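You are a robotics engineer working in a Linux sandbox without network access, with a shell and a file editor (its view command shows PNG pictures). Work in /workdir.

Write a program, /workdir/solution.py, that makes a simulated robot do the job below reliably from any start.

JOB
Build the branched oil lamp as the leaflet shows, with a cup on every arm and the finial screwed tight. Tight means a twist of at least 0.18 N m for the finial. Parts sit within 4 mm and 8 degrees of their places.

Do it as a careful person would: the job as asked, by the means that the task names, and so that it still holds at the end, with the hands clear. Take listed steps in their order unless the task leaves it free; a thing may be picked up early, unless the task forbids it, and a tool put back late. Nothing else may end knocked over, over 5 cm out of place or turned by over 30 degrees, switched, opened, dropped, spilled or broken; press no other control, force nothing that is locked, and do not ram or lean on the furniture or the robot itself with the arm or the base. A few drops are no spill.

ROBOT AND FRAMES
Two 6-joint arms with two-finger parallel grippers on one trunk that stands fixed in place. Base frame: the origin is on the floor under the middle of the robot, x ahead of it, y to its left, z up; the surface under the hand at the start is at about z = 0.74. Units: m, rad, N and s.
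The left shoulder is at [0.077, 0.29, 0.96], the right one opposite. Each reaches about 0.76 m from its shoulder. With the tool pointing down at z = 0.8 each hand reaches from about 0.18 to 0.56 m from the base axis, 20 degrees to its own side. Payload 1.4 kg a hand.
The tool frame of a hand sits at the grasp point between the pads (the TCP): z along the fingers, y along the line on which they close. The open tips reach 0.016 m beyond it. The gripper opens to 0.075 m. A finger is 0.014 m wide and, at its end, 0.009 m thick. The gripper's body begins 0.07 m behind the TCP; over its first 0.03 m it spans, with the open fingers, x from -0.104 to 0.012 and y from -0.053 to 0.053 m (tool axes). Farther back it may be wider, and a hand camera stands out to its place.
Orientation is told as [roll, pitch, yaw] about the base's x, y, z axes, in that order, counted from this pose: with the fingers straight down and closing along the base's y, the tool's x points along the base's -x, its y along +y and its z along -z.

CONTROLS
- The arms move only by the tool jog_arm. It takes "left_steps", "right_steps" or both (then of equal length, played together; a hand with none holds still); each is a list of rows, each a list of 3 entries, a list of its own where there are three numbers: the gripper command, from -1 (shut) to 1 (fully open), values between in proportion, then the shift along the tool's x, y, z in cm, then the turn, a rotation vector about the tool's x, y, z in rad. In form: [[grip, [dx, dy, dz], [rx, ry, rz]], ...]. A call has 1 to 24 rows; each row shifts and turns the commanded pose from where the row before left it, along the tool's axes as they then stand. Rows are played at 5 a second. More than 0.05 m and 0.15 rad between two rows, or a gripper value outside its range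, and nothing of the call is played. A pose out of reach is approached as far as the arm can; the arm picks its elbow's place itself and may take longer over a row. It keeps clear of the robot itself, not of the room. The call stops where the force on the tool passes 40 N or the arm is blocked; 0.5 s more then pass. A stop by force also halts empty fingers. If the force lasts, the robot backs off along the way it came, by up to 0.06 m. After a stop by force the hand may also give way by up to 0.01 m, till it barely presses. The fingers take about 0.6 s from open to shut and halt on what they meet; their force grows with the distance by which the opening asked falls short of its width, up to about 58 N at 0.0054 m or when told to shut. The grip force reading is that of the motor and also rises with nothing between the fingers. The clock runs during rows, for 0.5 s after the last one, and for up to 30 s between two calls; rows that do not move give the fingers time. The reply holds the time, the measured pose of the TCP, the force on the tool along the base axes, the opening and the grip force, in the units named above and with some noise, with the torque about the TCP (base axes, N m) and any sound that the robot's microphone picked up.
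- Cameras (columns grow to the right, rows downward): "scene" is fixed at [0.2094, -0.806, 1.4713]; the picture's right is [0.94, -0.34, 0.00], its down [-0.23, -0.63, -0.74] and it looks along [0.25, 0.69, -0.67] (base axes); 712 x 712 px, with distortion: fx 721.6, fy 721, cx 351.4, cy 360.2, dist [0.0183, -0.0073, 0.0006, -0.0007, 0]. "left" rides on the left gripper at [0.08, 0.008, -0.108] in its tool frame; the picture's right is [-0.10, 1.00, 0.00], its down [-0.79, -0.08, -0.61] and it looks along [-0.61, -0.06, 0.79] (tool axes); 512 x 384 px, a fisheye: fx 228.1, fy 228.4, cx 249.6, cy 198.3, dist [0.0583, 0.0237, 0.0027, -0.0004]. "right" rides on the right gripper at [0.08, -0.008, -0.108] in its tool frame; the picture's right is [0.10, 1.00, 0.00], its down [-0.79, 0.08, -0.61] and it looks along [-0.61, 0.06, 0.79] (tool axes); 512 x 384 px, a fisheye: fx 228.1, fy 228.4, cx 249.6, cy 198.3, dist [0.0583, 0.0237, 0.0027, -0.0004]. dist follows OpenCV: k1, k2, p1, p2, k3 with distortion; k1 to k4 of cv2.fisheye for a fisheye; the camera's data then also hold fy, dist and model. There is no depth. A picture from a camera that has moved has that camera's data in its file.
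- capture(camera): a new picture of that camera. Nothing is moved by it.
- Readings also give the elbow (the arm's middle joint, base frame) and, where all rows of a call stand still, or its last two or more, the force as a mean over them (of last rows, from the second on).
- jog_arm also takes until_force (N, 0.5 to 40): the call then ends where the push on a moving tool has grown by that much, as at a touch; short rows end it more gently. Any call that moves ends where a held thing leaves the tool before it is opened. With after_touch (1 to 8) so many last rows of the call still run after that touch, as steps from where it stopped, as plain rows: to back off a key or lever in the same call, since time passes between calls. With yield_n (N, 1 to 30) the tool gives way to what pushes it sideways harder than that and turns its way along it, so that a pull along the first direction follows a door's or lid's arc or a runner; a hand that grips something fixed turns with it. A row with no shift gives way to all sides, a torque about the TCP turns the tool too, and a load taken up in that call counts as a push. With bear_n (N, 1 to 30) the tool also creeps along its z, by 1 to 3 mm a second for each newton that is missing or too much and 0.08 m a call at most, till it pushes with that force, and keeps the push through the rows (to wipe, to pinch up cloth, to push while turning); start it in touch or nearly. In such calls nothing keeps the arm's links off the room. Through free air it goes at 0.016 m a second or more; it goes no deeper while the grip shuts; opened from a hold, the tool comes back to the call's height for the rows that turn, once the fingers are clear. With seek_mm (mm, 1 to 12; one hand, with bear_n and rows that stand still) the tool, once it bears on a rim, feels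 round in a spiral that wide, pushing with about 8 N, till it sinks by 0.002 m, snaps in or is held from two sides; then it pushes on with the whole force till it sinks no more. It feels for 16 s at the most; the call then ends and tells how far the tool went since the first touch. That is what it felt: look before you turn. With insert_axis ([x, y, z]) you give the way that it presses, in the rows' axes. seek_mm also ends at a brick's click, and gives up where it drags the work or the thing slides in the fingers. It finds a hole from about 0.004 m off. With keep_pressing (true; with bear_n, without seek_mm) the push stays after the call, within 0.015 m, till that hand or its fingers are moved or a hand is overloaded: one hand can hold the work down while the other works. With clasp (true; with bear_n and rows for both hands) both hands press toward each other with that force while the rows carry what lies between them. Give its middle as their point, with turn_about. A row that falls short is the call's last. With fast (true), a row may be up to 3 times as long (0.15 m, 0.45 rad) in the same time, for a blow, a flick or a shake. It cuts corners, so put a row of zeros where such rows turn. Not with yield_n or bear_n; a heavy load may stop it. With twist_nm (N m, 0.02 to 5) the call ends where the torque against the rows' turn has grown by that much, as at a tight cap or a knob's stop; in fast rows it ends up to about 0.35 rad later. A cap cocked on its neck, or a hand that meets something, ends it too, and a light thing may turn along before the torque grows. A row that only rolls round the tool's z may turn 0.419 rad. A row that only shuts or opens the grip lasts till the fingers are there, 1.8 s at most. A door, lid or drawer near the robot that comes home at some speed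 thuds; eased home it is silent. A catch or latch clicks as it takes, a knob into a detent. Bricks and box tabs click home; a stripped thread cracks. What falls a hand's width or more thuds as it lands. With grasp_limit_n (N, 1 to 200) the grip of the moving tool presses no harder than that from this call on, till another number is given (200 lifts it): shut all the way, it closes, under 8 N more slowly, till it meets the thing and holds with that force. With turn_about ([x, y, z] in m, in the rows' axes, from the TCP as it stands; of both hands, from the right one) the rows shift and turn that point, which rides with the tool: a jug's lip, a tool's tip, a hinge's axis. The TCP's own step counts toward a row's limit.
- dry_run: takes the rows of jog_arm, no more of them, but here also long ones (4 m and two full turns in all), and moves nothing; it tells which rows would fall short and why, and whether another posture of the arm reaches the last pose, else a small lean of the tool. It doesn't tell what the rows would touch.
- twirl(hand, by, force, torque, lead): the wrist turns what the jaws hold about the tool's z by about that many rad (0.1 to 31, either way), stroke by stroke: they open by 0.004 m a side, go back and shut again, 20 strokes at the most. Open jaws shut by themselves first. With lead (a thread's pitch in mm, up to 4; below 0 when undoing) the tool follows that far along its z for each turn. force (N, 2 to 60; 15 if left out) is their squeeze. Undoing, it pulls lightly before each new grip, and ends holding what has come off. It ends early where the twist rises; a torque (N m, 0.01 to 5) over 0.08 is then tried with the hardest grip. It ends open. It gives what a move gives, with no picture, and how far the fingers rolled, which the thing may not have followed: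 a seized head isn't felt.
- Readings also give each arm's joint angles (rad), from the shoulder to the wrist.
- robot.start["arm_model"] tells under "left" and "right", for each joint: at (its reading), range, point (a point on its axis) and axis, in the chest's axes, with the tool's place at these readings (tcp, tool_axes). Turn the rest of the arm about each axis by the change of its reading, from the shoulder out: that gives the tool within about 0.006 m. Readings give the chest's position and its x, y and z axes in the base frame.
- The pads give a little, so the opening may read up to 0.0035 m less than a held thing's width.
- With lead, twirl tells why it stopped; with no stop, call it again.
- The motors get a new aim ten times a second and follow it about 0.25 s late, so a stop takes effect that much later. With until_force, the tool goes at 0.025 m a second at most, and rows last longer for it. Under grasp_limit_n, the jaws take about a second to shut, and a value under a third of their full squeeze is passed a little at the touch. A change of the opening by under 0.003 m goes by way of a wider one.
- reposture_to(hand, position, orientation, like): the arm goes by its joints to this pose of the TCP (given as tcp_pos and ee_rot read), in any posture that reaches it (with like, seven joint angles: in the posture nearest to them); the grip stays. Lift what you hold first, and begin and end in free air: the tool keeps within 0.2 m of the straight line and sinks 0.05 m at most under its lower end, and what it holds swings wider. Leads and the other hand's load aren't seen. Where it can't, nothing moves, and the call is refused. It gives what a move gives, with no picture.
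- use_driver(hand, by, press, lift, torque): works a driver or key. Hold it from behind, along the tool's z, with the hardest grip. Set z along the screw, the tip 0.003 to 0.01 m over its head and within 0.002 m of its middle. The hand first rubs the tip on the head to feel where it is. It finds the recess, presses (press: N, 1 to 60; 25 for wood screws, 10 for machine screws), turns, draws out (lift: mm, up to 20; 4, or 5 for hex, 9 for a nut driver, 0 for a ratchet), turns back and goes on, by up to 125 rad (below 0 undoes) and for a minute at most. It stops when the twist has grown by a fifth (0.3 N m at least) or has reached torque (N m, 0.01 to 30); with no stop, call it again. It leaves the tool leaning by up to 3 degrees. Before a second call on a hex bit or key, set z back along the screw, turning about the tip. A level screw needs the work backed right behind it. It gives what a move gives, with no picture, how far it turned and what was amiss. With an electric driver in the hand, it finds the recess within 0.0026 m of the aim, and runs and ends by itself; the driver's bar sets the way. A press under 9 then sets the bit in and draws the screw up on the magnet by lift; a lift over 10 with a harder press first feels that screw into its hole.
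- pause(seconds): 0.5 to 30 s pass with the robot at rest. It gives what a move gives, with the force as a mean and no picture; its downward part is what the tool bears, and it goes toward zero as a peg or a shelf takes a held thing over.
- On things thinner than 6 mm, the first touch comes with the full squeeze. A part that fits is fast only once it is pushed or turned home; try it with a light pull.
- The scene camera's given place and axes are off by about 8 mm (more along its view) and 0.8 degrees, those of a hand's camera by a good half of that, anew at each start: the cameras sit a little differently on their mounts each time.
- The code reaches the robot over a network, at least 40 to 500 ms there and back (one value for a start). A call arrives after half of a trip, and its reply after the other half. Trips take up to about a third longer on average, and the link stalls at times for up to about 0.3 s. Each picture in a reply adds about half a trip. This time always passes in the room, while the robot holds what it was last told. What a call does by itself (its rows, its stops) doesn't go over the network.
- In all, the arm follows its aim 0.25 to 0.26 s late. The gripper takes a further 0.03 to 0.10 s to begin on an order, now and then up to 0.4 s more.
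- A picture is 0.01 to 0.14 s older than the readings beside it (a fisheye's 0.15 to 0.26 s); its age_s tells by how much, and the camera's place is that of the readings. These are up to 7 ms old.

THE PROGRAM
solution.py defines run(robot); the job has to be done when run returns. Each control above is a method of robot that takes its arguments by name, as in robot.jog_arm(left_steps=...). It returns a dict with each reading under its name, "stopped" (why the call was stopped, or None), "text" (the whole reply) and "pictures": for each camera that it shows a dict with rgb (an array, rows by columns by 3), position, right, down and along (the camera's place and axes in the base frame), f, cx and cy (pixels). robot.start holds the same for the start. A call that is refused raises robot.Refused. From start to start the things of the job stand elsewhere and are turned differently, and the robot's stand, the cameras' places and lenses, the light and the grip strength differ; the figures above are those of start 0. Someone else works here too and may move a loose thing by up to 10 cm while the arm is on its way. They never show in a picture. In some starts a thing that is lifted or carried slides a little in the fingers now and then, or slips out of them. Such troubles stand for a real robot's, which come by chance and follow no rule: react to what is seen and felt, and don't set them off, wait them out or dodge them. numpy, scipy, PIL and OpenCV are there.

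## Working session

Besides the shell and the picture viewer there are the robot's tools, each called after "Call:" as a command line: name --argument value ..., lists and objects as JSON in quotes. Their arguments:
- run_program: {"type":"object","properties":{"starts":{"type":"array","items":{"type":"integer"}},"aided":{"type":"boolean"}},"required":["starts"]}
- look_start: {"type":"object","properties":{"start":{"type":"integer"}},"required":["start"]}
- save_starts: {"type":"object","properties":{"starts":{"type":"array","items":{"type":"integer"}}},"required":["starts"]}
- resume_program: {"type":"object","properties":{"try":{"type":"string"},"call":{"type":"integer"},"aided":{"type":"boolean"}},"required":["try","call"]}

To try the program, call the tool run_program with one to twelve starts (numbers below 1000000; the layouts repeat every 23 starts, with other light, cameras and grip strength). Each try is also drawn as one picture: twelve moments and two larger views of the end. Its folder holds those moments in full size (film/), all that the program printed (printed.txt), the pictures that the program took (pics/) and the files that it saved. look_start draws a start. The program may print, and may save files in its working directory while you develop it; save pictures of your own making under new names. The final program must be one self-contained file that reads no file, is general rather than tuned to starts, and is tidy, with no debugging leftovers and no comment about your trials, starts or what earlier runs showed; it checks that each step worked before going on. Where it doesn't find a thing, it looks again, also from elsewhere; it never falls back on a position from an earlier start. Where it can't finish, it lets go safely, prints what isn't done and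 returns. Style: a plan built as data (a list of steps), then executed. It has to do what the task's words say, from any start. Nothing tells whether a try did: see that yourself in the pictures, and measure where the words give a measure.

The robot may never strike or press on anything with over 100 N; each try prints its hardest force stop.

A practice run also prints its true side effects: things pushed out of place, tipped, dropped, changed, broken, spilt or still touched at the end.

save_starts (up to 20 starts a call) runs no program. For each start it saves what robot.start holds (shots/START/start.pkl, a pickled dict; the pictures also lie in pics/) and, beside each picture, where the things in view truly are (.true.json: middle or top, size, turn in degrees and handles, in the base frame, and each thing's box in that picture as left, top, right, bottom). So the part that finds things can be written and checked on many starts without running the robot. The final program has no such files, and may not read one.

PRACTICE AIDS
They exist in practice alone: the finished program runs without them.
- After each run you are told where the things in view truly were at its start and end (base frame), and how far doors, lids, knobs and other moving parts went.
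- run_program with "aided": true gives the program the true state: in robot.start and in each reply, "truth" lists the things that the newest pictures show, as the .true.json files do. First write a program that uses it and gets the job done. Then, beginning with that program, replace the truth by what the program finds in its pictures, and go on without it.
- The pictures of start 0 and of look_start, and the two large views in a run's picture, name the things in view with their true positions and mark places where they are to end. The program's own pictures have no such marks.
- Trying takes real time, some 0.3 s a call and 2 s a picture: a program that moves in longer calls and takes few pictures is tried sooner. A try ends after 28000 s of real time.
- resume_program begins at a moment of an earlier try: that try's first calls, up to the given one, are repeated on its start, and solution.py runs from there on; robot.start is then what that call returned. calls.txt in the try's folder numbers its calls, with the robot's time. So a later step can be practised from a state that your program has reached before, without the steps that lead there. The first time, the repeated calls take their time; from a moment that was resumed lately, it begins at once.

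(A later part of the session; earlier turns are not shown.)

```bash
cd /workdir; sed -n 110,340p src/find.py
```

```text
            around += (weight * free[1]) @ np.maximum(sample(s.view.evidence, outer), 0), (weight * free[1]).sum()
            edges += s.support * s.share.sum(), s.share.sum()
    inside, around, edges = (total / (weight + 3) for total, weight in (inside, around, edges))
    return ((1 + inside) / 2 - around) * np.sqrt(edges)


class Search:
    """Finds parts where the views agree on brass that no known thing accounts for."""
    CELL, LIKELY = 0.0025, 0.43

    def __init__(self, views, known, clutter):
        self.views, self.clutter, self.solids = views, clutter, clutter.screens + [clutter.top]
        self.rng = np.random.default_rng(len(views))
        self.taken = {view: np.zeros(view.hidden.shape, np.uint8) for view in views}
        for solid in known:
            self.account(*solid)

    def account(self, shape, at):
        self.solids.append((shape, at))
        for view in self.views:
            window, covered = silhouette(view, shape, at)
            if covered.size:
                self.taken[view][window] |= widened(covered, 2)

    def agreement(self, points, slack):
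        """From zero to one: how well the views agree on new brass at the points, give or take some pixels."""
        against, support, shades = np.zeros(len(points)), np.zeros(len(points)), []
        possible = self.clutter.possible(points)
        for shape, at in self.clutter.screens + [self.clutter.top]:
            depth, top = shape.depth(apply(inv(at), points)), apply(at, shape.skin)[:, 2].max()
            shades.append((shape, inv(at), (depth < 0.04 + 0.5 * (top - TABLE)) & (points[:, 2] < top)))
            possible &= depth > -0.004
        alive = np.nonzero(possible)[0]
        for view in self.views:
            uv = view.pixels(points[alive])
            seen = sample(widened(view.evidence, slack) if slack else view.evidence, uv)
            weight = np.minimum(0.15 / ((points[alive] - view.at[:3, 3]) ** 2).sum(1), 1) ** 1.5
            for shape, back, shaded in shades:
                close = np.nonzero(shaded[alive])[0]
                weight[close[shape.hides(apply(back, points[alive[close]]), apply(back, view.at[:3, 3]))]] = 0
            against[alive] += weight * np.maximum(-seen, 0)
            support[alive] += np.sqrt(weight) * np.maximum(seen, 0) * (1 - sample(self.taken[view], uv))
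            alive = alive[against[alive] < 3.5]
        return np.exp(-against * 5 / (support + 2.5)) * np.clip(support - 0.9, 0, 1)

    def lumps(self, grid):
        """The lumps of new brass on a coarse grid: the corner and the finer cells' agreement of each."""
        layers = np.array_split(grid, 1 + grid.size // 200000, 2)
        coarse = np.dstack([self.agreement(layer.reshape(-1, 3), 2).reshape(layer.shape[:3]) for layer in layers])
        labels = ndimage.label(coarse > 0.4, np.ones((3, 3, 3)))[0]
        for k, box in enumerate(ndimage.find_objects(labels)):
            if (labels[box] == k + 1).sum() > 12:
                mine = ndimage.binary_dilation(np.pad(labels[box] == k + 1, 2), np.ones((3, 3, 3)))
                mine, corner = np.kron(mine, np.ones((2, 2, 2), bool)), grid[box][0, 0, 0] - 4.5 * self.CELL
                cells = np.zeros(mine.shape, np.float32)
                cells[mine] = self.agreement(corner + np.argwhere(mine) * self.CELL, 0)
                if (cells > 0.5).sum() > 60:
                    yield corner, cells

    def match(self, kind, posture, corner, cells):
        """How well a part in some posture fits a lump at best, and in which pose."""
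        shape, rng, full = SHAPES[kind], self.rng, np.argwhere(cells > 0.5) * self.CELL + corner
        inner, outer = shape.probes
        probes = (np.vstack([inner, outer]) - shape.middle).astype(np.float32) / self.CELL
        weights = np.r_[np.full(len(inner), 1 / len(inner)), np.full(len(outer), -0.6 / len(outer))].astype(np.float32)

        def worth(R, p):
            at = (R.reshape(-1, 3).astype(np.float32) @ probes.T).reshape(len(R), 3, -1)
            at += ((p - corner) / self.CELL + 0.5)[..., None]
            return cells.ravel()[np.ravel_multi_index(at.astype(int).transpose(1, 0, 2), cells.shape, mode='clip')] @ weights

        standing = posture == 'usual' and 'arm' not in kind
        downs = [-EZ] if standing or posture in ('racked', 'leaning') else shape.rests[:2 if posture == 'usual' else None]
        n = 300 if standing else int(30000 * shape.radius * min(len(downs) + 1, 5))
        rests, rest = np.array([swing(down, -EZ) for down in downs]), rng.integers(0, len(downs), n)
        lying = np.arange(n) < {'leaning': 0, 'tumbled': n // 2}.get(posture, n)
        lean = Rotation.from_rotvec(rng.normal(0, 0.25, (n, 3)) * ~lying[:, None]).as_matrix()
        R = lean @ spin(2, rng.uniform(0, 2 * np.pi, n)) @ rests[rest]
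        p = full[rng.integers(0, len(full), n)] - (R @ probes[rng.integers(0, len(inner), n), :, None])[..., 0] * self.CELL
        p[lying, 2] = TABLE - (rests[:, 2] @ (shape.skin - shape.middle).T).min(1)[rest[lying]]
        p[:, 2] += (posture == 'racked') * (Clutter.RACK_HEIGHT - 0.0157)
        for size, kept in ((0.004, 40), (0.003, 25), (0.002, 12), (0.0015, 6), (0.001, 3)):
            best = np.argsort(-worth(R, p))[:kept // 3 if standing else kept]
            R, p, n = np.repeat(R[best], 20, 0), np.repeat(p[best], 20, 0), 20 * len(best)
            change = rng.normal(0, size, (n, 6)) * (np.arange(n) % 20 > 0)[:, None]
            change[::1 if standing else 2, 2:5] = 0
            R, p = Rotation.from_rotvec(change[:, 3:] / shape.radius).as_matrix() @ R, p + change[:, :3]
        scores = worth(R, p)
        at = pose(R[scores.argmax()], p[scores.argmax()]) @ shift(*-shape.middle)
        covered = cKDTree(apply(at, shape.skin)[:, :2]).query(full[::1 + len(full) // 300, :2])[0] < 0.005
        return scores.max() + 0.5 * covered.mean(), at

    def fitted(self, kind, at):
        thing = Thing(kind, at)
        sightings = sightings_of(thing, showing(self.views, thing), self.solids)
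        fit(sightings, (12,) + WIDE if kind in ('foot', 'dish') else WIDE[1:])
        thing.likeness = likeness(sightings, self.taken) - (0 if thing.standing or 'arm' in kind else 0.12)
        return thing

    def offers(self, corner, cells, kinds):
        """The things that a lump may be, fitted to the pictures."""
        full, things = corner + np.argwhere(cells > 0.5) * self.CELL, []
        kinds = [kind for kind in kinds if SHAPES[kind].radius < 0.9 * np.linalg.norm(np.ptp(full, axis=0))]
        racked = any((shape.depth(apply(inv(at), full - 0.01 * EZ)) < 0).sum() > 40 for shape, at in self.clutter.rack)
        for posture in ('racked', 'usual', 'leaning', 'tumbled')[not racked:]:
            if max((thing.likeness for thing in things), default=0) > 0.64:
                break
            matches = [(*self.match(kind, posture, corner, cells), kind) for kind in kinds
                       if posture == 'usual' or kind != 'foot' and (posture != 'racked' or 'arm' in kind)]
            matches.sort(key=lambda match: -match[0])
            for score, at, kind in matches[:3]:
                if score > max(0.45, matches[0][0] - 0.22):
                    things.append(self.fitted(kind, at))
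                    if 0.15 < things[-1].likeness < 0.6:
                        things.append(self.fitted(kind, things[-1].at))
        return things

    def run(self, low, high, wanted):
        """Finds up to the wanted numbers of each kind in a box of space, the likeliest things first."""
        wanted, found, offers = dict(wanted), [], []
        grids = [lattice(low, high, 2 * self.CELL)]
        while grids and any(wanted.values()):
            kinds = [kind for kind in wanted if wanted[kind]]
            for corner, cells in [lump for grid in grids for lump in self.lumps(grid)]:
                room = np.maximum(corner, low), np.minimum(corner + np.array(cells.shape) * self.CELL, high)
                offers += [(room, thing) for thing in self.offers(corner, cells, kinds)]
            grids, settled = [], set()
            for room, thing in sorted(offers, key=lambda offer: -offer[1].likeness):
                clash = any((other.shape.depth(apply(inv(other.at) @ thing.at, thing.shape.probes[0])) < 0).mean() > 0.08
                            for other in found if np.linalg.norm(other.middle - thing.middle) < 0.15)
                if id(room) not in settled and wanted[thing.kind] and thing.likeness > self.LIKELY and not clash:
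                    settled.add(id(room))
                    wanted[thing.kind] -= 1
                    found.append(thing)
                    self.account(*thing.solid)
                    grids.append(lattice(*room, 2 * self.CELL))
            offers = []
        return found


# ---------------------------------------------------------------- what else is on the table

class Clutter:
    """The table's outline, the rack, and a height map of all that is not bare table."""
    CELL, CORNER, RACK_HEIGHT = 0.003, np.array([0.08, -0.96, TABLE]), 0.022

    def __init__(self, views, base):
        self.grid = lattice(self.CORNER, (1.04, 0.96, TABLE + 0.001), self.CELL)[:, :, 0]
        tables = [cv2.erode(view.table().astype(np.uint8), np.ones((3, 3), np.uint8)) for view in views]

        def share(images, points, reach=0.8):
            near = [view.sample(view.clear, points) * (np.linalg.norm(points - view.at[:3, 3], axis=-1) < reach) for view in views]
            return sum(view.sample(image, points) * w for view, image, w in zip(views, images, near)) / (sum(near) + 1e-6)

        bare = share(tables, self.grid)
        broad, bare = ndimage.binary_opening(bare > 0.5, np.ones((11, 11))), bare > 0.05
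        self.top = self.rectangle(ndimage.binary_dilation(broad & self.largest(bare), np.ones((5, 5))), -0.04, -0.001)
        inside = self.top[0].depth(apply(inv(self.top[1]), self.grid - 0.02 * EZ)) < -0.008
        self.bare, taken = bare & inside, ndimage.binary_opening(inside & ~bare & (self.grid[..., 0] > 0.24), np.ones((2, 2)))
        colours = [view.ratios(0.8) for view in views]
        wood = [((yellow > 0.15) & (view.evidence < 0)).astype(np.uint8) for view, (_, yellow) in zip(views, colours)]
        pale = [((red < -0.25) & (yellow < 0.15)).astype(np.uint8) for red, yellow in colours]
        wood = ndimage.binary_closing(share(wood, self.grid + self.RACK_HEIGHT * EZ, 0.6) > 0.5, np.ones((5, 5))) & inside
        wood = self.largest(ndimage.binary_opening(wood, np.ones((7, 7))))
        self.rack = [self.fit_rack(wood, views)] if wood.sum() * self.CELL ** 2 > 0.01 else []
        self.base, self.screens = base, self.rack + [(BEAM, base)]
        self.height, rising = np.zeros(bare.shape), taken.copy()
        for z in np.arange(0.01, 0.3, 0.01):
            self.height[rising] = z
            rising[rising] = share(tables, self.grid[rising] + z * EZ) < 0.05
        leaflet = self.largest(taken & ndimage.binary_closing(share(pale, self.grid) > 0.5, np.ones((9, 9))))
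        slope = np.cumsum(ndimage.binary_dilation(leaflet, np.ones((3, 15))), 0) * self.CELL * 1.9
        self.height = np.where(ndimage.binary_dilation(leaflet, np.ones((7, 3))), np.minimum(slope, 0.3), self.height)
        self.leaflet = ndimage.binary_dilation(leaflet, np.ones((3, 21)))
        for solid in self.rack:
            self.erase(*solid)

    @staticmethod
    def largest(mask):
        labels, n = ndimage.label(mask)
        return labels == 1 + np.bincount(labels.ravel())[1:].argmax() if n else mask

    def rectangle(self, mask, low, high):
        """The box, between two heights over the table, that just covers a mask's cells."""
        middle, sides, angle = cv2.minAreaRect(self.grid[mask][:, :2].copy())
        shape = box(*(1000 * (np.array(sides) + self.CELL)), (1000 * low, 1000 * high), min(sides) / 25)
        return shape, pose(spin(2, np.radians(angle)), np.r_[middle, TABLE])

    def fit_rack(self, mask, views):
        """The rack as its edges show it; failing that, as its colour does."""
        rough, at = self.rectangle(mask, 0, self.RACK_HEIGHT)
        size = np.ptp(rough.skin, axis=0)
        rack = Guess(at @ pose(spin(2, np.pi / 2 * (size[0] > size[1]))), spread((8, 8, 0.2), (0.1, 0.1, 4)))
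        shape = box(124, 250, (0, 1000 * self.RACK_HEIGHT), 0.005)
        sightings = [Sighting(view, shape, [(Guess(view.at, view.information), True), (rack, False)], brass=False)
                     for view in views if np.linalg.norm(view.at[:3, 3] - at[:3, 3]) < 0.5]
        fit(sightings, (12,) + WIDE)
        return (shape, rack.at) if borne_out(sightings) > 0.4 else (rough, at)

    def cells(self, points):
        return np.clip(((points - self.CORNER)[..., :2] / self.CELL).round().astype(np.int32), 0, np.array(self.bare.shape) - 1)

    def possible(self, points):
        """Where a part can be: anywhere but in the leaflet, whose drawings look like brass."""
        return ~self.leaflet[tuple(self.cells(points).T)]

    def erase(self, shape, at):
        """Takes what a known thing accounts for out of the height map."""
        cells = self.cells(apply(at, shape.skin)).astype(np.int32)
        covered = cv2.fillConvexPoly(np.zeros(self.height.shape, np.uint8), cv2.convexHull(cells[:, ::-1].copy()), 1)
        self.height[(widened(covered, 3) > 0) & (self.height < 0.15)] = 0

    def update(self):
        """Renews the points on the height map, on the rack and on the wall behind the table."""
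        back = self.grid[self.bare][:, 0].max()
        height = self.height * ndimage.binary_opening(self.height > 0, np.ones((4, 4)))
        doubtful = ndimage.binary_opening(height > 0, np.ones((9, 9))) & (self.grid[..., 0] > back - 0.16) & (height < 0.15)
        height = np.maximum(height, 0.2 * ndimage.binary_dilation(doubtful, np.ones((9, 9))))
        height = ndimage.maximum_filter(height, 2)[::2, ::2]
        lowest, points = ndimage.minimum_filter(height, 3), [skin_of(self.rack)]
        for below in np.arange(0, 0.3, 0.008):
            side = (height > 0) & (height - below > lowest - 0.004)
            points.append(self.grid[::2, ::2][side] + np.outer(height[side] - below, EZ))
        self.points = np.vstack(points + [lattice((back, -0.9, TABLE), (back + 0.001, 0.9, 1.4), 0.03).reshape(-1, 3)])
```

```bash
cd /workdir; cat src/head.py src/kin.py src/cam.py
```

```text
from contextlib import contextmanager, suppress
from functools import cached_property

import numpy as np
import cv2
from numpy.lib.stride_tricks import sliding_window_view
from scipy import fft, ndimage, sparse
from scipy.optimize import least_squares
from scipy.sparse.csgraph import dijkstra
from scipy.sparse.linalg import spsolve
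from scipy.spatial import ConvexHull, cKDTree
from scipy.spatial.transform import Rotation


# ---------------------------------------------------------------- poses

EX, EY, EZ = np.eye(3)
DOWN = np.diag([-1.0, 1.0, -1.0])        # tool axes with the fingers straight down
TABLE = 0.74


def unit(v):
    v = np.asarray(v, float)
    return v / np.linalg.norm(v, axis=-1, keepdims=True)


def wrap(a):
    return (a + np.pi) % (2 * np.pi) - np.pi


def rot(v):
    """Rotation matrix of a rotation vector."""
    return cv2.Rodrigues(np.asarray(v, float).reshape(3, 1))[0]


def rotvec(R):
    return Rotation.from_matrix(R).as_rotvec()


def spin(axis, angle):
    """Rotation(s) about the x, y or z axis (0, 1, 2); angle may be an array."""
    angle = np.asarray(angle, float)
    c, s = np.cos(angle), np.sin(angle)
    R = np.zeros(angle.shape + (3, 3))
    i, j = (axis + 1) % 3, (axis + 2) % 3
    R[..., axis, axis] = 1
    R[..., i, i] = R[..., j, j] = c
    R[..., j, i], R[..., i, j] = s, -s
    return R


def swing(a, b):
    """The least rotation that takes the direction a to b."""
    axis = np.cross(a, b)
    if np.linalg.norm(axis) < 1e-6:
        axis = np.cross(a, np.eye(3)[np.abs(a).argmin()])
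    return rot(unit(axis) * np.arccos(np.clip(unit(a) @ unit(b), -1, 1)))


def pose(R=None, p=(0, 0, 0)):
    R = np.eye(3) if R is None else np.asarray(R, float)
    p = np.asarray(p, float)
    T = np.zeros(np.broadcast_shapes(R.shape[:-2], p.shape[:-1]) + (4, 4))
    T[..., :3, :3], T[..., :3, 3], T[..., 3, 3] = R, p, 1
    return T


def shift(x=0.0, y=0.0, z=0.0):
    return pose(p=(x, y, z))


def inv(T):
    Rt = np.swapaxes(T[..., :3, :3], -1, -2)
    return pose(Rt, -(Rt @ T[..., :3, 3:])[..., 0])


def apply(T, points):
    return np.asarray(points, float) @ np.swapaxes(T[..., :3, :3], -1, -2) + (
        T[:3, 3] if T.ndim == 2 else T[..., None, :3, 3])


def moved(T, d):
    """The pose T shifted by d along the base axes."""
    T = T.copy()
    T[..., :3, 3] += d
    return T


def twist(x):
    """Pose from six numbers: a shift and a rotation vector."""
    return pose(rot(x[3:6]), x[:3])


def untwist(T):
    return np.r_[T[:3, 3], rotvec(T[:3, :3])]


def gap(A, B):
    """Distance and angle between two poses."""
    d = untwist(inv(A) @ B)
    return np.linalg.norm(d[:3]), np.linalg.norm(d[3:])


def between(A, B, s):
    return A @ twist(s * untwist(inv(A) @ B))


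# ---------------------------------------------------------------- kinematics

SIDES = ('left', 'right')
SIGN = {'left': 1.0, 'right': -1.0}
Q_LOW = np.array([-2.583, -1.535, 0.035, -1.535, 0.035, -2.059])
Q_HIGH = np.array([3.019, 2.059, 3.054, 1.535, 3.106, 2.059])
UPPER_ARM, FOREARM, WRIST_DROP = 0.264, np.array([0.245, 0.0, 0.06]), 0.074
WRIST_IN_TOOL = np.array([-0.044, 0.0, -0.1663])


def shoulder(side):
    return np.array([0.06, 0.3 * SIGN[side], 0.96])


def link_frames(side, q):
    """Poses of the six links (the last one is the tool) for joint angles q (..., 6)."""
    q, s = np.asarray(q, float), SIGN[side]
    f1 = pose(spin(2, -s * q[..., 0]), shoulder(side))
    f2 = f1 @ pose(spin(1, q[..., 1]), (0.02, 0, 0))
    f3 = f2 @ pose(spin(1, q[..., 2] - np.pi / 2), (0, 0, UPPER_ARM))
    f4 = f3 @ pose(spin(1, q[..., 3] - np.pi / 2), FOREARM)
    f5 = f4 @ pose(spin(0, s * (q[..., 4] - np.pi / 2)), (0, 0, -WRIST_DROP))
    f6 = f5 @ pose(spin(2, s * q[..., 5]) @ DOWN) @ pose(p=-WRIST_IN_TOOL)
    return f1, f2, f3, f4, f5, f6


def forward(side, q):
    return link_frames(side, q)[5]


def inverse(side, T):
    """Joint angles for tool poses T (..., 4, 4), and how far (rad) they keep from the joints' ends."""
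    s, R = SIGN[side], T[..., :3, :3]
    w = T[..., :3, 3] + R @ WRIST_IN_TOOL - shoulder(side)
    azimuth = np.arctan2(w[..., 1], w[..., 0])
    M = spin(2, -azimuth) @ R @ DOWN
    pitch = np.arctan2(M[..., 0, 2], M[..., 2, 2])
    sway = -np.arcsin(np.clip(M[..., 1, 2], -1, 1))
    roll = np.arctan2(M[..., 1, 0], M[..., 1, 1])
    u = np.hypot(w[..., 0], w[..., 1]) - 0.02 + WRIST_DROP * np.sin(pitch)
    v = w[..., 2] + WRIST_DROP * np.cos(pitch)
    a, b = UPPER_ARM, np.linalg.norm(FOREARM)
    cosine = (u * u + v * v - a * a - b * b) / (2 * a * b)
    bend = np.arccos(np.clip(cosine, -1, 1))
    lean = np.arctan2(u, v) - np.arctan2(b * np.sin(bend), a + b * np.cos(bend))
    elbow = bend + np.arctan2(FOREARM[2], FOREARM[0])
    q = np.stack([-s * azimuth, lean, elbow, wrap(pitch - lean - elbow + np.pi),
                  np.pi / 2 + s * sway, s * roll], -1)
    room = np.minimum(q - Q_LOW, Q_HIGH - q).min(-1)
    room = np.minimum(room, np.where(cosine < 1, bend - 0.3, -0.3 - (cosine - 1)))
    return q, room


# ---------------------------------------------------------------- cameras

class Lens:
    """Projection between camera coordinates and pixels, for both lens models."""

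    def __init__(self, picture):
        self.f = np.array([picture['f'], picture.get('fy', picture['f'])], float)
        self.c = np.array([picture['cx'], picture['cy']], float)
        self.k = np.array(picture.get('dist', np.zeros(5)), float)
        self.fisheye = picture.get('model') == 'fisheye'
        self.height, self.width = picture['rgb'].shape[:2]
        self._grid = None

    def project(self, X):
        x, y, z = X[..., 0], X[..., 1], X[..., 2]
        k = self.k
        if self.fisheye:
            r = np.sqrt(x * x + y * y) + 1e-12
            t = np.minimum(np.arctan2(r, z), 1.6)
            t2 = t * t
            s = t * (1 + t2 * (k[0] + t2 * (k[1] + t2 * (k[2] + t2 * k[3])))) / r
            u, v = x * s, y * s
        else:
            z = np.maximum(z, 1e-3)
            x, y = np.clip(x / z, -1.5, 1.5), np.clip(y / z, -1.5, 1.5)
            r2 = x * x + y * y
            s = 1 + r2 * (k[0] + r2 * (k[1] + r2 * k[4]))
            u = x * s + 2 * k[2] * x * y + k[3] * (r2 + 2 * x * x)
            v = y * s + 2 * k[3] * x * y + k[2] * (r2 + 2 * y * y)
        return np.stack([u * self.f[0] + self.c[0], v * self.f[1] + self.c[1]], -1)

    def rays(self, uv):
        d = (np.asarray(uv, float) - self.c) / self.f
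        k = self.k
        if self.fisheye:
            r = np.linalg.norm(d, axis=-1) + 1e-12
            t = r.copy()
            for _ in range(8):
                t2 = t * t
                t -= (t * (1 + t2 * (k[0] + t2 * (k[1] + t2 * (k[2] + t2 * k[3])))) - r) / (
                    1 + t2 * (3 * k[0] + t2 * (5 * k[1] + t2 * (7 * k[2] + t2 * 9 * k[3]))))
            return np.concatenate([d * (np.sin(t) / r)[..., None], np.cos(t)[..., None]], -1)
        X = np.concatenate([d, np.ones(d.shape[:-1] + (1,))], -1)
        for _ in range(5):
            X[..., :2] += d - (self.project(X) - self.c) / self.f
        return unit(X)

    @property
    def grid(self):
        """The ray of every pixel."""
        if self._grid is None:
            self._grid = self.rays(np.stack(np.meshgrid(np.arange(self.width), np.arange(self.height)), -1))
        return self._grid


def stated_pose(picture):
    u, _, vt = np.linalg.svd(np.c_[picture['right'], picture['down'], picture['along']])
    return pose(u @ vt, picture['position'])


def pixel_rates(lens, X):
    """How the pixels of camera-frame points X move as the points do: (N, 2, 3)."""
    base = lens.project(X)
    return base, np.stack([(lens.project(X + 1e-6 * e) - base) * 1e6 for e in np.eye(3)], -1)


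def point_rates(X):
    """How points X move under a small twist of their frame: (N, 3, 6)."""
    J = np.zeros((len(X), 3, 6))
    J[:, :, :3] = np.eye(3)
    J[:, :, 3:] = np.cross(np.eye(3)[None], X[:, None, :]).transpose(0, 2, 1)
    return J


def spread(millimetres, degrees, at=np.eye(4)):
    """Information matrix of a pose that is known to so many mm and degrees, in the frame in which it is given."""
    sigma = np.r_[np.broadcast_to(millimetres, 3) * 1e-3, np.radians(np.broadcast_to(degrees, 3))]
    root = np.kron(np.eye(2), at[:3, :3])
    root[:3, 3:] = np.cross(at[:3, 3], at[:3, :3].T).T
    return root.T @ (root / sigma[:, None] ** 2)


def loosened(information, millimetres, degrees):
    return np.linalg.inv(np.linalg.inv(information) + np.linalg.inv(spread(millimetres, degrees)))


class Guess:
    """An uncertain pose."""

    def __init__(self, at, information):
        self.at, self.information = at, information


class View:
    """A picture with its camera's pose and what its colours show."""

    def __init__(self, picture, lens, camera, side):
        self.lens, self.at, self.side = lens, camera, side
        self.information = spread(15, 3)
        self.rgb = np.asarray(picture['rgb'])
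        self.hidden = np.zeros(self.rgb.shape[:2], bool)
        self.tint = None
        self.marks = None

    @cached_property
    def clear(self):
        """One where the picture shows the room, away from its border and the gripper."""
        lit = cv2.morphologyEx((self.rgb.max(-1) > 12).astype(np.uint8), cv2.MORPH_CLOSE, np.ones((9, 9), np.uint8))
        return cv2.erode(lit * ~self.hidden, np.ones((5, 5), np.uint8), borderValue=0).astype(np.float32)

    @cached_property
    def shades(self):
        """Red, green and blue from zero to one, and how much like brass each pixel is."""
        rgb = cv2.GaussianBlur(self.rgb.astype(np.float32), (0, 0), 0.5) / 255
        return np.dstack([rgb, self.brass])

    @cached_property
    def brass(self):
        red, yellow = self.ratios(0.5)
        return np.clip(yellow / 0.7, 0, 1)

    @cached_property
    def evidence(self):
        """From one where the picture shows brass to minus one where it shows something else; zero where it is blind."""
        yellow, green = self.ratios(0.5)[1], self.rgb[..., 1].copy()
        ground = cv2.morphologyEx(cv2.medianBlur(yellow, 5), cv2.MORPH_CLOSE, np.ones((9, 9)))
        ground = np.clip(cv2.morphologyEx(ground, cv2.MORPH_OPEN, np.ones((25, 25))), 0, 0.34)
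        brass = np.clip((yellow - ground * np.clip((215.0 - green) / 30, 0, 1) - 0.1) / 0.25, 0, 1)
        glare = np.clip((green / (cv2.medianBlur(green, 31) + 1.0) - 1.2) / 0.2, 0, 1) * (yellow > -0.1)
        glare = np.maximum(glare, self.rgb[..., 0] > 252) * cv2.dilate(brass, np.ones((7, 7)))
        return ((2 * np.maximum(brass, 0.8 * glare) - 1) * self.clear).astype(np.float32)

    def ratios(self, blur=0.0):
        """Log of red over green and of green over blue, counted from the table's colour."""
        rgb = self.rgb.astype(np.float32)
        light = np.log((cv2.GaussianBlur(rgb, (0, 0), blur) if blur else rgb) + 4)
        red, yellow = light[..., 0] - light[..., 1], light[..., 1] - light[..., 2]
        if self.tint is None:
            reddish = (red > 0.35) & (yellow < 0.3) & (rgb[..., 0] > 50)
            enough = reddish.sum() > 2000
            self.tint = (np.median(red[reddish]), np.median(yellow[reddish])) if enough else (0.5, 0.13)
        return red - self.tint[0], yellow - self.tint[1]

    def table(self):
        red, yellow = self.ratios(0.8)
        return (np.abs(red) < 0.15) & (np.abs(yellow) < 0.09) & (self.rgb[..., 0] > 45) & ~self.hidden

    def pixels(self, points):
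        return self.lens.project(apply(inv(self.at), points))

    def sample(self, image, points, outside=0):
        """The image's values where the points lie in the picture."""
        uv = self.pixels(points).reshape(-1, 2)
        return sample(image, uv, outside).reshape(np.shape(points)[:-1] + image.shape[2:])


def sample(image, uv, outside=0):
    """Bilinear samples of an image at any number of pixels (N, 2)."""
    n = len(uv)
    padded = np.zeros((-(-max(n, 1) // 1024) * 1024, 2), np.float32)
    padded[:n] = uv
    out = cv2.remap(image, padded.reshape(-1, 1024, 2), None, cv2.INTER_LINEAR,
                    borderMode=cv2.BORDER_CONSTANT, borderValue=outside)
    return out.reshape((-1,) + image.shape[2:])[:n]
```

```bash
cd /workdir; cat src/table.py src/shape.py src/fit.py
```

```text
# ---------------------------------------------------------------- the table's mottling as a map

class TableMap:
    """A mosaic of the table top, by which a picture tells where its camera truly is."""
    CORNER, CELL, SHAPE, TILE = np.array([0.12, -0.88]), 0.001, (720, 1600), 8

    def __init__(self, views):
        self.total, self.weight, self.texture = np.zeros((3,) + self.SHAPE, np.float32)
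        for view in views:
            self.add(view)

    def points(self, cells):
        cells = np.asarray(cells, float)
        return np.concatenate([self.CORNER + cells * self.CELL, np.full(cells.shape[:-1] + (1,), TABLE)], -1)

    def flatten(self, view, camera):
        """The picture laid on the table: the window it covers, its texture, and the worth of each cell."""
        t = self.TILE
        rows, cols = np.meshgrid(*(np.arange(n // t) * t + (t - 1) / 2 for n in self.SHAPE), indexing='ij')
        X = apply(inv(camera), self.points(np.stack([rows, cols], -1)))
        uv = view.lens.project(X).astype(np.float32)
        grain = (X * X).sum(-1) / max(camera[2, 3] - TABLE, 0.01) / view.lens.f[0]
        bare = cv2.erode(view.table().astype(np.uint8), np.ones((5, 5), np.uint8))
        i, j = np.nonzero(cv2.remap(bare, uv, None, cv2.INTER_NEAREST) * (grain < 0.0035))
        if len(i) < 20:
            return None
        box = np.s_[max(i.min() - 2, 0):i.max() + 3, max(j.min() - 2, 0):j.max() + 3]
        window = tuple(slice(b.start * t, b.start * t + n * t) for b, n in zip(box, grain[box].shape))
        uv = cv2.resize(uv[box], None, fx=t, fy=t, interpolation=cv2.INTER_LINEAR)
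        grain = cv2.resize(grain[box].astype(np.float32), None, fx=t, fy=t)
        shade = cv2.GaussianBlur(np.log(view.rgb[..., 1:].sum(-1, dtype=np.float32) + 8), (0, 0), 0.6)
        shade = cv2.remap(shade, uv, None, cv2.INTER_LINEAR)
        seen = cv2.remap(bare, uv, None, cv2.INTER_NEAREST) * (grain < 0.0035).astype(np.uint8)
        seen = cv2.erode(seen, np.ones((5, 5), np.uint8)).astype(np.float32)
        fine, coarse = (cv2.GaussianBlur(shade * seen, (0, 0), s) / (cv2.GaussianBlur(seen, (0, 0), s) + 1e-4)
                        for s in (1.3, 5.0))
        return window, np.clip(fine - coarse, -0.08, 0.08) * seen, seen / (grain * 1000 + 1) ** 4

    def add(self, view):
        flat = self.flatten(view, view.at)
        if flat:
            window, texture, worth = flat
            self.total[window] += texture * worth
            self.weight[window] += worth
            self.texture[window] = self.total[window] / (self.weight[window] + 1e-9)

    def match(self, view, camera, half, reach, step, likeness=0.5, most=260):
        """Patches of the mosaic found again in the picture: their cells and their pixels."""
        flat = self.flatten(view, camera)
        if not flat:
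            return np.zeros((0, 2), int), np.zeros((0, 2))
        window, texture, worth = flat
        known, corner, rim = self.texture[window], np.array([w.start for w in window]), half + reach
        shared = cv2.blur(((worth > 0) & (self.weight[window] > 0)).astype(np.float32), (2 * half + 1,) * 2)
        first = -corner % step
        cells = np.argwhere(shared[first[0]::step, first[1]::step] > 0.55) * step + first
        cells = cells[::1 + len(cells) // most]
        if not len(cells):
            return cells, np.zeros((0, 2))
        side, span = 2 * half + 1, 2 * reach + 1
        size, n = (fft.next_fast_len(2 * rim + 1, True),) * 2, np.arange(len(cells))
        energy = cv2.boxFilter(texture * texture, -1, (side, side), normalize=False, borderType=cv2.BORDER_CONSTANT)
        patch, area, energy = (sliding_window_view(np.pad(image, r), (2 * r + 1,) * 2)[cells[:, 0], cells[:, 1]]
                               for image, r in ((known, half), (texture, rim), (energy, reach)))
        c = fft.irfft2(fft.rfft2(area, size) * np.conj(fft.rfft2(patch, size)), size)[:, :span, :span]
        c /= np.sqrt(np.maximum(energy, 1e-3) * (patch * patch).sum((1, 2), keepdims=True) + 1e-9)
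        peak = np.stack(np.unravel_index(c.reshape(len(c), -1).argmax(1), (span, span)), -1)
        a, b = np.clip(peak, 1, span - 2).T
        top = c[n, a, b]
        fraction = [(lo - hi) / (2 * (lo + hi) - 4 * top - 1e-9)
                    for lo, hi in ((c[n, a - 1, b], c[n, a + 1, b]), (c[n, a, b - 1], c[n, a, b + 1]))]
        good = (top > likeness) & (peak[:, 0] == a) & (peak[:, 1] == b)
        found = self.points((cells + corner + peak - reach + np.transpose(fraction))[good])
        return cells[good] + corner, view.lens.project(apply(inv(camera), found))

    def locate(self, view, wide=False):
        """Corrects the view's camera pose by the mosaic; tells whether that worked."""
        stages = ((24, 48, 32, 6.0), (20, 12, 24, 1.5)) if wide else ((18, 9, 20, 1.5),)
        camera = view.at
        for half, reach, step, slack in stages + ((14, 3, 16, 0.4),):
            cells, uv = self.match(view, camera, half, reach, step)
            if len(cells) < 10:
                return False
            for scale in (4 * slack, 2 * slack, slack, slack, slack):
                X = apply(inv(camera), self.points(cells))
                at, rates = pixel_rates(view.lens, X)
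                J, miss = -rates @ point_rates(X), at - uv
                weight = 1 / (1 + (miss ** 2).sum(1) / scale ** 2) ** 2 / 0.5 ** 2
                H = np.einsum('n,nia,nib->ab', weight, J, J) + view.information
                pull = np.einsum('n,nia,ni->a', weight, J, miss) + view.information @ untwist(inv(view.at) @ camera)
                camera = camera @ twist(-np.linalg.solve(H, pull))
        good = np.linalg.norm(miss, axis=1) < 0.8
        if good.sum() < max(10, 0.4 * len(good)):
            return False
        view.at, view.information, view.marks = camera, loosened(H, 0.15, 0.03), (cells[good], uv[good])
        return True

    def adjust(self, views):
        """Bundle adjustment of the views' cameras and of the table's patches that they share."""
        matches = [self.match(v, v.at, 14, 4, 24, likeness=0.6, most=10000) for v in views]
        owner = np.concatenate([np.full(len(cells), k) for k, (cells, _) in enumerate(matches)])
        uv = np.vstack([m[1] for m in matches])
        cells, patch = np.unique(np.vstack([m[0] for m in matches]), axis=0, return_inverse=True)
        patch, points, n = patch.ravel(), self.points(cells), len(views)
        cameras = np.array([v.at for v in views])
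        columns = np.c_[owner[:, None] * 6 + np.arange(6), 6 * n + patch[:, None] * 2 + np.arange(2)]
        for scale in (1.0, 1.0, 0.5, 0.3, 0.3, 0.3):
            back = inv(cameras)[owner]
            X = np.einsum('nij,nj->ni', back[:, :3, :3], points[patch]) + back[:, :3, 3]
            at, rates = pixel_rates(views[0].lens, X)
            weight = 1 / np.sqrt(1 + ((at - uv) ** 2).sum(1) / scale ** 2)
            J = np.concatenate([-rates @ point_rates(X), (rates @ back[:, :3, :3])[..., :2]], -1)
            J = sparse.csr_matrix(((J * weight[:, None, None]).ravel(),
                                   (np.repeat(np.arange(2 * len(X)), 8), np.repeat(columns, 2, 0).ravel())),
                                  shape=(2 * len(X), 6 * n + 2 * len(points)))
            step = -spsolve((J.T @ J + 30 * sparse.eye(J.shape[1])).tocsc(), J.T @ ((at - uv) * weight[:, None]).ravel())
            cameras = cameras @ np.array([twist(x) for x in step[:6 * n].reshape(n, 6)])
            points[:, :2] += step[6 * n:].reshape(-1, 2)
        for view, camera in zip(views, cameras):
            view.at = camera


# ---------------------------------------------------------------- where the hand truly is

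MOUNT = {'left': twist(np.array([0.0801, 0.0078, -0.1075, -0.4972, -0.5468, 1.6012])),
         'right': twist(np.array([0.0799, -0.0082, -0.1078, -0.5345, -0.4838, 1.4146]))}
LINK_MASSES = ((1, 1.2, (0, 0, 0.13)), (2, 1.0, (0.12, 0, 0.05)), (3, 0.45, (0.04, 0, -0.06)),
               (4, 0.4, (0, 0, -0.03)), (5, 0.7, (-0.044, 0, -0.09)))


def gravity_torques(side, q):
    frames, s = link_frames(side, q), SIGN[side]
    axes = [-s * frames[0][..., :3, 2]] + [f[..., :3, 1] for f in frames[1:4]] + [s * frames[4][..., :3, 0]]
    torque = np.zeros(np.shape(q))
    for link, mass, centre in LINK_MASSES:
        at = frames[link][..., :3, :3] @ np.array(centre, float) + frames[link][..., :3, 3]
        for j in range(1, min(link, 4) + 1):
            arm = at - frames[j][..., :3, 3]
            torque[..., j] += 9.81 * mass * (arm[..., 0] * axes[j][..., 1] - arm[..., 1] * axes[j][..., 0])
    return torque


class Linkage:
    """The true pose of a hand and its camera, from the motors' readings.

    Its numbers: the joints' offsets, the lean of the arm's base, the camera's seat, and each joint's
    sag and play under weight."""
    DEG, MM = np.radians(1), 0.001
    USUAL = np.r_[np.zeros(18), np.array([0, .04, .02, .2, .03, 0, 0, 0, 0, .2, .13, 0]) * DEG]
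    DOUBT = np.r_[np.array([.5, .7, .7, 3, 1.5, 1.5]) * DEG, [3 * MM] * 3, np.array([.7, 1.2, .3]) * DEG,
                  [4 * MM] * 3, [.6 * DEG] * 3,
                  np.array([.001, .03, .05, .08, .06, .001, .001, .001, .001, .1, .07, .001]) * DEG]

    def __init__(self, side):
        self.side, self.numbers, self.sightings = side, self.USUAL.copy(), []

    def base(self, x):
        return shift(*shoulder(self.side)) @ twist(x[6:12]) @ shift(*-shoulder(self.side))

    def bend(self, q, x, torque=None):
        torque = gravity_torques(self.side, q) if torque is None else torque
        return x[:6] + x[18:24] * torque + x[24:] * np.tanh(torque / 0.15)

    def frames(self, q):
        base = self.base(self.numbers)
        return [base @ f for f in link_frames(self.side, q + self.bend(q, self.numbers))]

    def tool(self, q):
        return self.frames(q)[5]

    def joints(self, tool):
        """The readings at which the hand truly stands at this pose, and their room."""
        x = self.numbers
        q, room = inverse(self.side, inv(self.base(x)) @ tool)
        return q - self.bend(q, x), room

    @property
    def mount(self):
        return MOUNT[self.side] @ twist(self.numbers[12:18])

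    def misfit(self, x, cameras, q, torque):
        """How the cameras of the sightings differ from the model's, in units of its usual error."""
        model = self.base(x) @ forward(self.side, q + self.bend(q, x, torque)) @ MOUNT[self.side] @ twist(x[12:18])
        turn = Rotation.from_matrix(cameras[:, :3, :3] @ np.swapaxes(model[:, :3, :3], 1, 2)).as_rotvec()
        return np.c_[(cameras[:, :3, 3] - model[:, :3, 3]) / 0.0005, turn / 0.0015].ravel()

    def record(self):
        q = np.array([v.q for v in self.sightings])
        return np.array([v.at for v in self.sightings]), q, gravity_torques(self.side, q)

    def believable(self):
        """Drops the sightings that the model is far from explaining, and gives the rest."""
        if self.sightings:
            worst = np.abs(self.misfit(self.numbers, *self.record())).reshape(-1, 6).max(1)
            self.sightings = [view for view, miss in zip(self.sightings, worst) if miss < 15]
        return self.sightings


def calibrate(linkages):
    """Fits the linkages to their sightings, and shifts, turns and scales the sightings to suit."""
    records, middle = [k.record() for k in linkages], np.array([0.45, 0, TABLE])

    def regauged(cameras, g):
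        out = cameras.copy()
        out[:, :3, 3] = (out[:, :3, 3] - middle) * (1 + 0.03 * g[3])
        return pose(spin(2, 0.05 * g[2]), middle + [0.03 * g[0], 0.03 * g[1], 0]) @ out

    def misfit(y):
        return np.concatenate([k.misfit(k.USUAL + x * k.DOUBT, regauged(r[0], y), *r[1:])
                               for k, r, x in zip(linkages, records, y[4:].reshape(len(linkages), -1))] + [y])

    y = least_squares(misfit, np.zeros(4 + len(linkages) * len(Linkage.USUAL)),
                      loss='soft_l1', f_scale=2.0, max_nfev=25).x
    for k, r, x in zip(linkages, records, y[4:].reshape(len(linkages), -1)):
        k.numbers = k.USUAL + x * k.DOUBT
        for view, camera in zip(k.sightings, regauged(r[0], y)):
            view.at = camera


# ---------------------------------------------------------------- shapes

def pieces(length, size):
    return max(int(np.ceil(length / size - 1e-6)), 1)


def steps(length, size):
    """The middles of equal pieces of a length, as fractions of it."""
    n = pieces(length, size)
    return (np.arange(n) + 0.5) / n


def scattered(points, n):
    """Some of the points, as far from one another as can be."""
    chosen, distance = [0], np.full(len(points), np.inf)
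    while len(chosen) < min(n, len(points)):
        distance = np.minimum(distance, np.linalg.norm(points - points[chosen[-1]], axis=1))
        chosen.append(distance.argmax())
    return points[chosen]


class Shape:
    """A rigid form: convex solids, points on its skin, and samples of its edges.

    An edge sample is a point, the edge's direction, and the normals of the two faces that meet there."""
    FACES, berth = 14, 0.0

    def __init__(self, solids=(), skin=(), edges=()):
        self.solids = np.reshape(solids, (-1, self.FACES, 4))
        self.skin, self.edges = np.reshape(skin, (-1, 3)), np.reshape(edges, (-1, 4, 3))
        self.sharp = (self.edges[:, 2] * self.edges[:, 3]).sum(1) < 0.5
        self.middle = (self.skin.min(0) + self.skin.max(0)) / 2 if len(self.skin) else np.zeros(3)
        self.radius = np.linalg.norm(self.skin - self.middle, axis=1).max(initial=0.0)

    def __add__(self, other):
        return Shape(np.vstack([self.solids, other.solids]), np.vstack([self.skin, other.skin]),
                     np.vstack([self.edges, other.edges]))

    def placed(self, T):
        edges = self.edges @ T[:3, :3].T
        edges[:, 0] += T[:3, 3]
        return Shape(self.solids @ inv(T), apply(T, self.skin), edges)

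    def depth(self, points):
        """About how far the points lie outside (below zero: inside)."""
        return (points @ self.solids[:, :, :3].reshape(-1, 3).T + self.solids[:, :, 3].ravel()).reshape(
            points.shape[:-1] + self.solids.shape[:2]).max(-1).min(-1)

    def hides(self, points, eye, margin=0.0):
        """Which points the shape hides from the eye."""
        normals, level = self.solids[:, :, :3], self.solids[:, :, 3] - margin
        a = (points @ normals.reshape(-1, 3).T).reshape((len(points),) + level.shape) + level
        b = normals @ eye + level
        t = a / (a - b + 1e-12)
        enter, leave = np.where(a > 0, t, 0).max(-1), np.where(b > 0, t, 1).min(-1)
        return ((enter < leave) & ~((a > 0) & (b > 0)).any(-1)).any(-1)

    @cached_property
    def probes(self):
        """Points just inside the skin, and points a little way outside it."""
        cloud = self.middle + np.random.default_rng(0).uniform(-1, 1, (30000, 3)) * (np.ptp(self.skin, axis=0) / 2 + 0.008)
        depth = self.depth(cloud)
        return [scattered(cloud[(depth > a) & (depth < b)], 64) for a, b in ((-0.003, -0.0015), (0.0045, 0.007))]

    @cached_property
    def rests(self):
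        """The directions, in its own axes, that point down when the shape lies on a flat ground."""
        planes, centre = ConvexHull(self.skin).equations, self.skin.mean(0)
        height = -(planes[:, :3] @ centre + planes[:, 3])
        under = centre + height[:, None] * planes[:, :3]
        order = np.argsort(height)
        normals = planes[order[(under[order] @ planes[:, :3].T + planes[:, 3]).max(1) < 0.0003], :3]
        return normals[~np.triu(normals @ normals.T > 0.95, 1).any(0)]

    def tidied(self):
        """The shape without the edges and skin that lie inside it."""
        outward = self.edges[:, 0] + 0.0003 * unit(self.edges[:, 2] + self.edges[:, 3])
        return Shape(self.solids, self.skin[self.depth(self.skin) > -0.001], self.edges[self.depth(outward) > 0])


def hull_planes(corners):
    planes = ConvexHull(corners).equations
    planes = planes[np.unique(planes.round(5) + 0.0, axis=0, return_index=True)[1]]
    return planes[np.arange(Shape.FACES) % len(planes)]


def edge_samples(a, b, first, second):
    s = steps(np.linalg.norm(b - a), 0.002)[:, None]
    return np.stack(np.broadcast_arrays(a + s * (b - a), unit(b - a), first, second), 1)


def convex(corners, grain=0.004):
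    """The convex solid that these corners span."""
    hull, skin, edges = ConvexHull(corners), [], []
    for face, (corner_ids, neighbours) in enumerate(zip(hull.simplices, hull.neighbors)):
        triangle, normal = hull.points[corner_ids], hull.equations[face, :3]
        n = pieces(np.linalg.norm(triangle - np.roll(triangle, 1, 0), axis=1).max(), grain)
        skin.append(np.array([(i, j, n - i - j) for i in range(n + 1) for j in range(n + 1 - i)]) @ triangle / n)
        for k, other in enumerate(neighbours):
            if other > face and normal @ hull.equations[other, :3] < 0.999:
                edges.append(edge_samples(triangle[k - 1], triangle[k - 2], normal, hull.equations[other, :3]))
    skin = np.vstack([hull.points[hull.vertices]] + skin)
    keep = np.unique(np.round(skin / grain), axis=0, return_index=True)[1]
    return Shape(hull_planes(corners), skin[keep], np.vstack(edges))


def box(x, y, z, grain=0.004):
    """A box from its spans in mm; a single number is a width about zero."""
    spans = [(-s / 2, s / 2) if np.isscalar(s) else s for s in (x, y, z)]
    return convex(np.stack(np.meshgrid(*spans), -1).reshape(-1, 3) / 1000, grain)


def prism_edges(corners, low, high):
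    """The edges of an upright prism over a polygon (mm, anticlockwise)."""
    bottom, top = (np.c_[corners, np.full(len(corners), z)] / 1000 for z in (low, high))
    walls, edges = unit(np.cross(np.roll(top, -1, 0) - top, EZ)), []
    for k in range(len(corners)):
        edges += [edge_samples(top[k - 1], top[k], EZ, walls[k - 1]),
                  edge_samples(bottom[k - 1], bottom[k], -EZ, walls[k - 1])]
        if np.cross(walls[k - 1], walls[k])[2] > 0:
            edges.append(edge_samples(bottom[k], top[k], walls[k - 1], walls[k]))
    return np.vstack(edges)


def square_hole(x, side, z):
    """The mouth of a square hole in a top face (mm)."""
    corners = (np.array([(-1, -1, 0), (1, -1, 0), (1, 1, 0), (-1, 1, 0)]) * side / 2 + (x, 0, z)) / 1000
    return Shape(edges=[e for a, b in zip(corners, np.roll(corners, -1, 0))
                        for e in edge_samples(a, b, EZ, unit(np.cross(EZ, b - a)))])


def turned(profile, grain=0.004):
    """A solid of revolution about z from its profile: (radius, height) in mm, from below round to the top."""
    profile = np.array(profile, float) / 1000
    slope = unit(np.diff(profile, axis=0))
    normal = np.c_[slope[:, 1], -slope[:, 0]]
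    n = 4 * max(pieces(2 * np.pi * profile[:, 0].max(), 0.012), 6)
    angles, half = np.arange(n) * 2 * np.pi / n, np.pi / n

    def ring(rz, angles):
        return np.c_[rz[0] * np.cos(angles), rz[0] * np.sin(angles), np.full(len(angles), rz[1])]

    solids, skin, edges = [], [], []
    for k, (a, b) in enumerate(zip(profile[:-1], profile[1:])):
        if k and slope[k - 1] @ normal[k] > 0:
            edges.append(np.stack([ring(a, angles), ring((1, 0), angles + np.pi / 2),
                                   ring(normal[k - 1], angles), ring(normal[k], angles)], 1))
        if slope[k, 1] > 0.05:
            for s in steps(np.linalg.norm(b - a), 0.002):
                edges.append(np.stack([ring(a + s * (b - a), angles), ring(slope[k], angles),
                                       ring(normal[k], angles - half), ring(normal[k], angles + half)], 1))
            if b[1] > profile[:k + 1, 1].max():
                solids.append(hull_planes(np.vstack([ring(p, np.arange(12) * np.pi / 6) for p in (a, b)])))
        for s in np.linspace(0, 1, pieces(np.linalg.norm(b - a), grain), endpoint=False):
            at = a + s * (b - a)
            skin.append(ring(at, 2 * np.pi * steps(2 * np.pi * at[0], grain)))
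    return Shape(solids, np.vstack(skin + [(0, 0, profile[-1, 1])]), np.vstack(edges))


def tube(a, b, radius):
    """A round bar in the xz plane between two points (x, z), in mm."""
    along = np.subtract(b, a)
    bar = turned([(radius, 0), (radius, np.hypot(*along))])
    return bar.placed(pose(spin(1, np.arctan2(*along)), (a[0] / 1000, 0, a[1] / 1000)))


# ---------------------------------------------------------------- fitting shapes to pictures

WIDE = (8, 5, 3, 2)                 # how far (pixels) edges are sought, round by round, from a poor first guess
SWEPT = (12, 5, 3, 2)               # the same, if the first round sweeps the whole shape over the picture


class Sighting:
    """A shape in a picture. Its pose in the camera is a chain of uncertain poses, some of them inverted.

    Given a focus, a point of the shape, the edges near it count most."""

    def __init__(self, view, shape, chain, blockers=(), brass=True, focus=None):
        self.view, self.shape, self.chain, self.blockers, self.brass = view, shape, chain, blockers, brass
        self.focus, self.support, self.count = focus, 0.0, 0

    def links(self):
        return [inv(link.at) if inverted else link.at for link, inverted in self.chain]

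    def relative(self):
        T = np.eye(4)
        for link in self.links():
            T = T @ link
        return T

    def choose(self, most=400):
        """Picks the edge samples that the camera should see: outlines and sharp creases."""
        T, edges, lens = self.relative(), self.shape.edges, self.view.lens
        eye = inv(T)[:3, 3]
        facing = np.einsum('nki,ni->nk', edges[:, 2:], unit(eye - edges[:, 0]))
        rim = facing[:, 0] * facing[:, 1] < 0
        index = np.nonzero(rim | (self.shape.sharp & (facing.min(1) > 0.2)))[0]
        index = index[sample(self.view.clear, lens.project(apply(T, edges[index, 0]))) > 0.9]
        index = index[np.linspace(0, len(index) - 1, min(len(index), most)).astype(int)]
        outward = unit(edges[index, 2] + edges[index, 3])
        keep = ~self.shape.hides(edges[index, 0] + 0.0004 * outward, eye)
        index, outward = index[keep], outward[keep]
        for shape, at in self.blockers:
            if not len(index):
                break
            back = inv(at) @ self.view.at
            keep = ~shape.hides(apply(back @ T, edges[index, 0] + 0.001 * outward), back[:3, 3], 0.0007)
            index, outward = index[keep], outward[keep]
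        self.index, self.outward, self.rim = index, outward, rim[index]

    def search(self, reach, sweep=False):
        """Looks across each chosen edge, this many pixels each way, for the edge in the picture; or for all at once."""
        T, edges, lens = self.relative(), self.shape.edges[self.index], self.view.lens
        at, rates = pixel_rates(lens, apply(T, edges[:, 0]))
        along, out = (np.einsum('nij,nj->ni', rates, d @ T[:3, :3].T) for d in (edges[:, 1], self.outward))
        across = unit(along[:, ::-1] * (1, -1) + 1e-9)
        across *= np.where((across * out).sum(1) < 0, -1, 1)[:, None]
        self.across, self.share = across, np.minimum(np.linalg.norm(along, axis=1) * 0.002 / 3, 1)
        if self.focus is not None:
            self.share /= 1 + (np.linalg.norm(edges[:, 0] - self.focus, axis=1) / 0.04) ** 2
        outline = self.rim & self.brass
        if sweep:
            at, reach = at + self.sweep(at, reach, outline), 4
        offsets = np.arange(-np.ceil(reach) - 2, np.ceil(reach) + 2.1, 0.5)
        line = (at[:, None] + offsets[:, None] * across[:, None]).reshape(-1, 2)
        shade = sample(self.view.shades, line).reshape(len(at), len(offsets), 4)
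        offset, self.strength, self.bare = locate_edges(shade, offsets, reach, outline)
        self.found = at + offset[:, None] * across

    def sweep(self, at, reach, outline):
        """The shift (pixels) that lays all the edges at once best on those of the picture."""
        shifts = np.mgrid[-reach:reach + 1, -reach:reach + 1].reshape(2, -1).T
        inner, outer = (sample(self.view.shades, (at + side * self.across + shifts[:, None]).reshape(-1, 2)) for side in (-1, 1))
        rise = (inner - outer).reshape(len(shifts), len(at), 4)
        score = np.minimum(np.linalg.norm(rise[..., :3], axis=-1) / 0.15, 1) + outline * rise[..., 3]
        return shifts[np.argmax(score @ self.share / (self.share.sum() + 3) - 0.15 * (shifts ** 2).sum(1) / reach ** 2)]

    def misses(self):
        """How far (pixels) the model's edges lie from the found ones, and the rates of that for each link."""
        links, X = self.links(), self.shape.edges[self.index, 0]
        inner = []
        for link in links[::-1]:
            inner.append(X)
            X = apply(link, X)
        at, rates = pixel_rates(self.view.lens, X)
        row, J = np.einsum('ni,nij->nj', self.across, rates), []
        for (_, inverted), link, local in zip(self.chain, links, inner[::-1]):
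            if inverted:
                J.append(-np.c_[row, np.cross(apply(link, local), row)])
            row = row @ link[:3, :3]
            if not inverted:
                J.append(np.c_[row, np.cross(local, row)])
        return ((at - self.found) * self.across).sum(1), J


def locate_edges(shade, offsets, reach, outline):
    """The likeliest edge on each line of samples: its offset, its strength, and whether brass ends there."""
    rise = shade[:, 2:] - shade[:, :-2]
    offsets, n = offsets[1:-1], np.arange(len(shade))
    brass = shade[..., 3]
    bare = outline & (brass[:, len(offsets) // 2:].min(1) < 0.3) & (brass[:, :len(offsets) // 2 + 2].max(1) > 0.6)
    fading = np.sqrt(2 * np.maximum(-rise[..., 3], 0) * np.maximum(rise[..., 2] - rise[..., 1], 0))
    score = np.where(bare[:, None], fading, np.linalg.norm(rise[..., :3], axis=-1))
    peak = (score[:, 1:-1] >= score[:, :-2]) & (score[:, 1:-1] > score[:, 2:]) & (np.abs(offsets[1:-1]) <= reach)
    rank = np.sqrt(score[:, 1:-1]) * peak * np.exp(-(offsets[1:-1] / reach) ** 2)
    k = rank.argmax(1) + 1
    low, top, high = score[n, k - 1], score[n, k], score[n, k + 1]
    fraction = np.clip((low - high) / (2 * (low + high) - 4 * top - 1e-9), -0.5, 0.5)
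    return offsets[k] + 0.5 * fraction, top * peak[n, k - 1], bare


def fit(sightings, reaches=(5, 3, 2), sweep=False):
    """Moves all uncertain poses of the sightings till the edges agree; updates what is known of them."""
    unknowns = list({id(link): link for s in sightings for link, _ in s.chain}.values())
    place = {id(link): slice(6 * k, 6 * k + 6) for k, link in enumerate(unknowns)}
    priors = [link.at for link in unknowns]
    for reach in reaches:
        for s in sightings:
            s.choose()
        sightings = [s for s in sightings if len(s.index)]
        for s in sightings:
            s.search(reach, sweep and reach == reaches[0])
        for scale in (reach / 2, reach / 3, reach / 4):
            H, pull = np.zeros((6 * len(unknowns),) * 2), np.zeros(6 * len(unknowns))
            for link, prior in zip(unknowns, priors):
                k = place[id(link)]
                H[k, k], pull[k] = link.information, link.information @ untwist(inv(prior) @ link.at)
            for s in sightings:
                miss, rates = s.misses()
                J = np.zeros((len(miss), len(pull)))
                for (link, _), rate in zip(s.chain, rates):
                    J[:, place[id(link)]] += rate
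                trust = np.clip(s.strength / np.where(s.bare, 0.12, 0.08), 0, 1) ** 2
                weight = s.share * trust / (1 + (miss / scale) ** 2) ** 2 / np.where(s.bare, 0.7, 0.8) ** 2
                H += J.T @ (J * weight[:, None])
                pull += J.T @ (miss * weight)
                s.count, s.support = len(miss), (trust * (np.abs(miss) < 0.9)).sum() / max(len(miss), 1)
            step = -np.linalg.solve(H, pull)
            for link in unknowns:
                link.at = link.at @ twist(step[place[id(link)]])
    doubt = np.linalg.inv(H)
    for link in unknowns:
        link.information = np.linalg.inv(doubt[place[id(link)], place[id(link)]])


def borne_out(sightings):
    """The share of a fitted thing's edges that the pictures show; a half where too little of it can be seen."""
    return (sum(s.support * s.count for s in sightings) + 6) / (sum(s.count for s in sightings) + 12)
```

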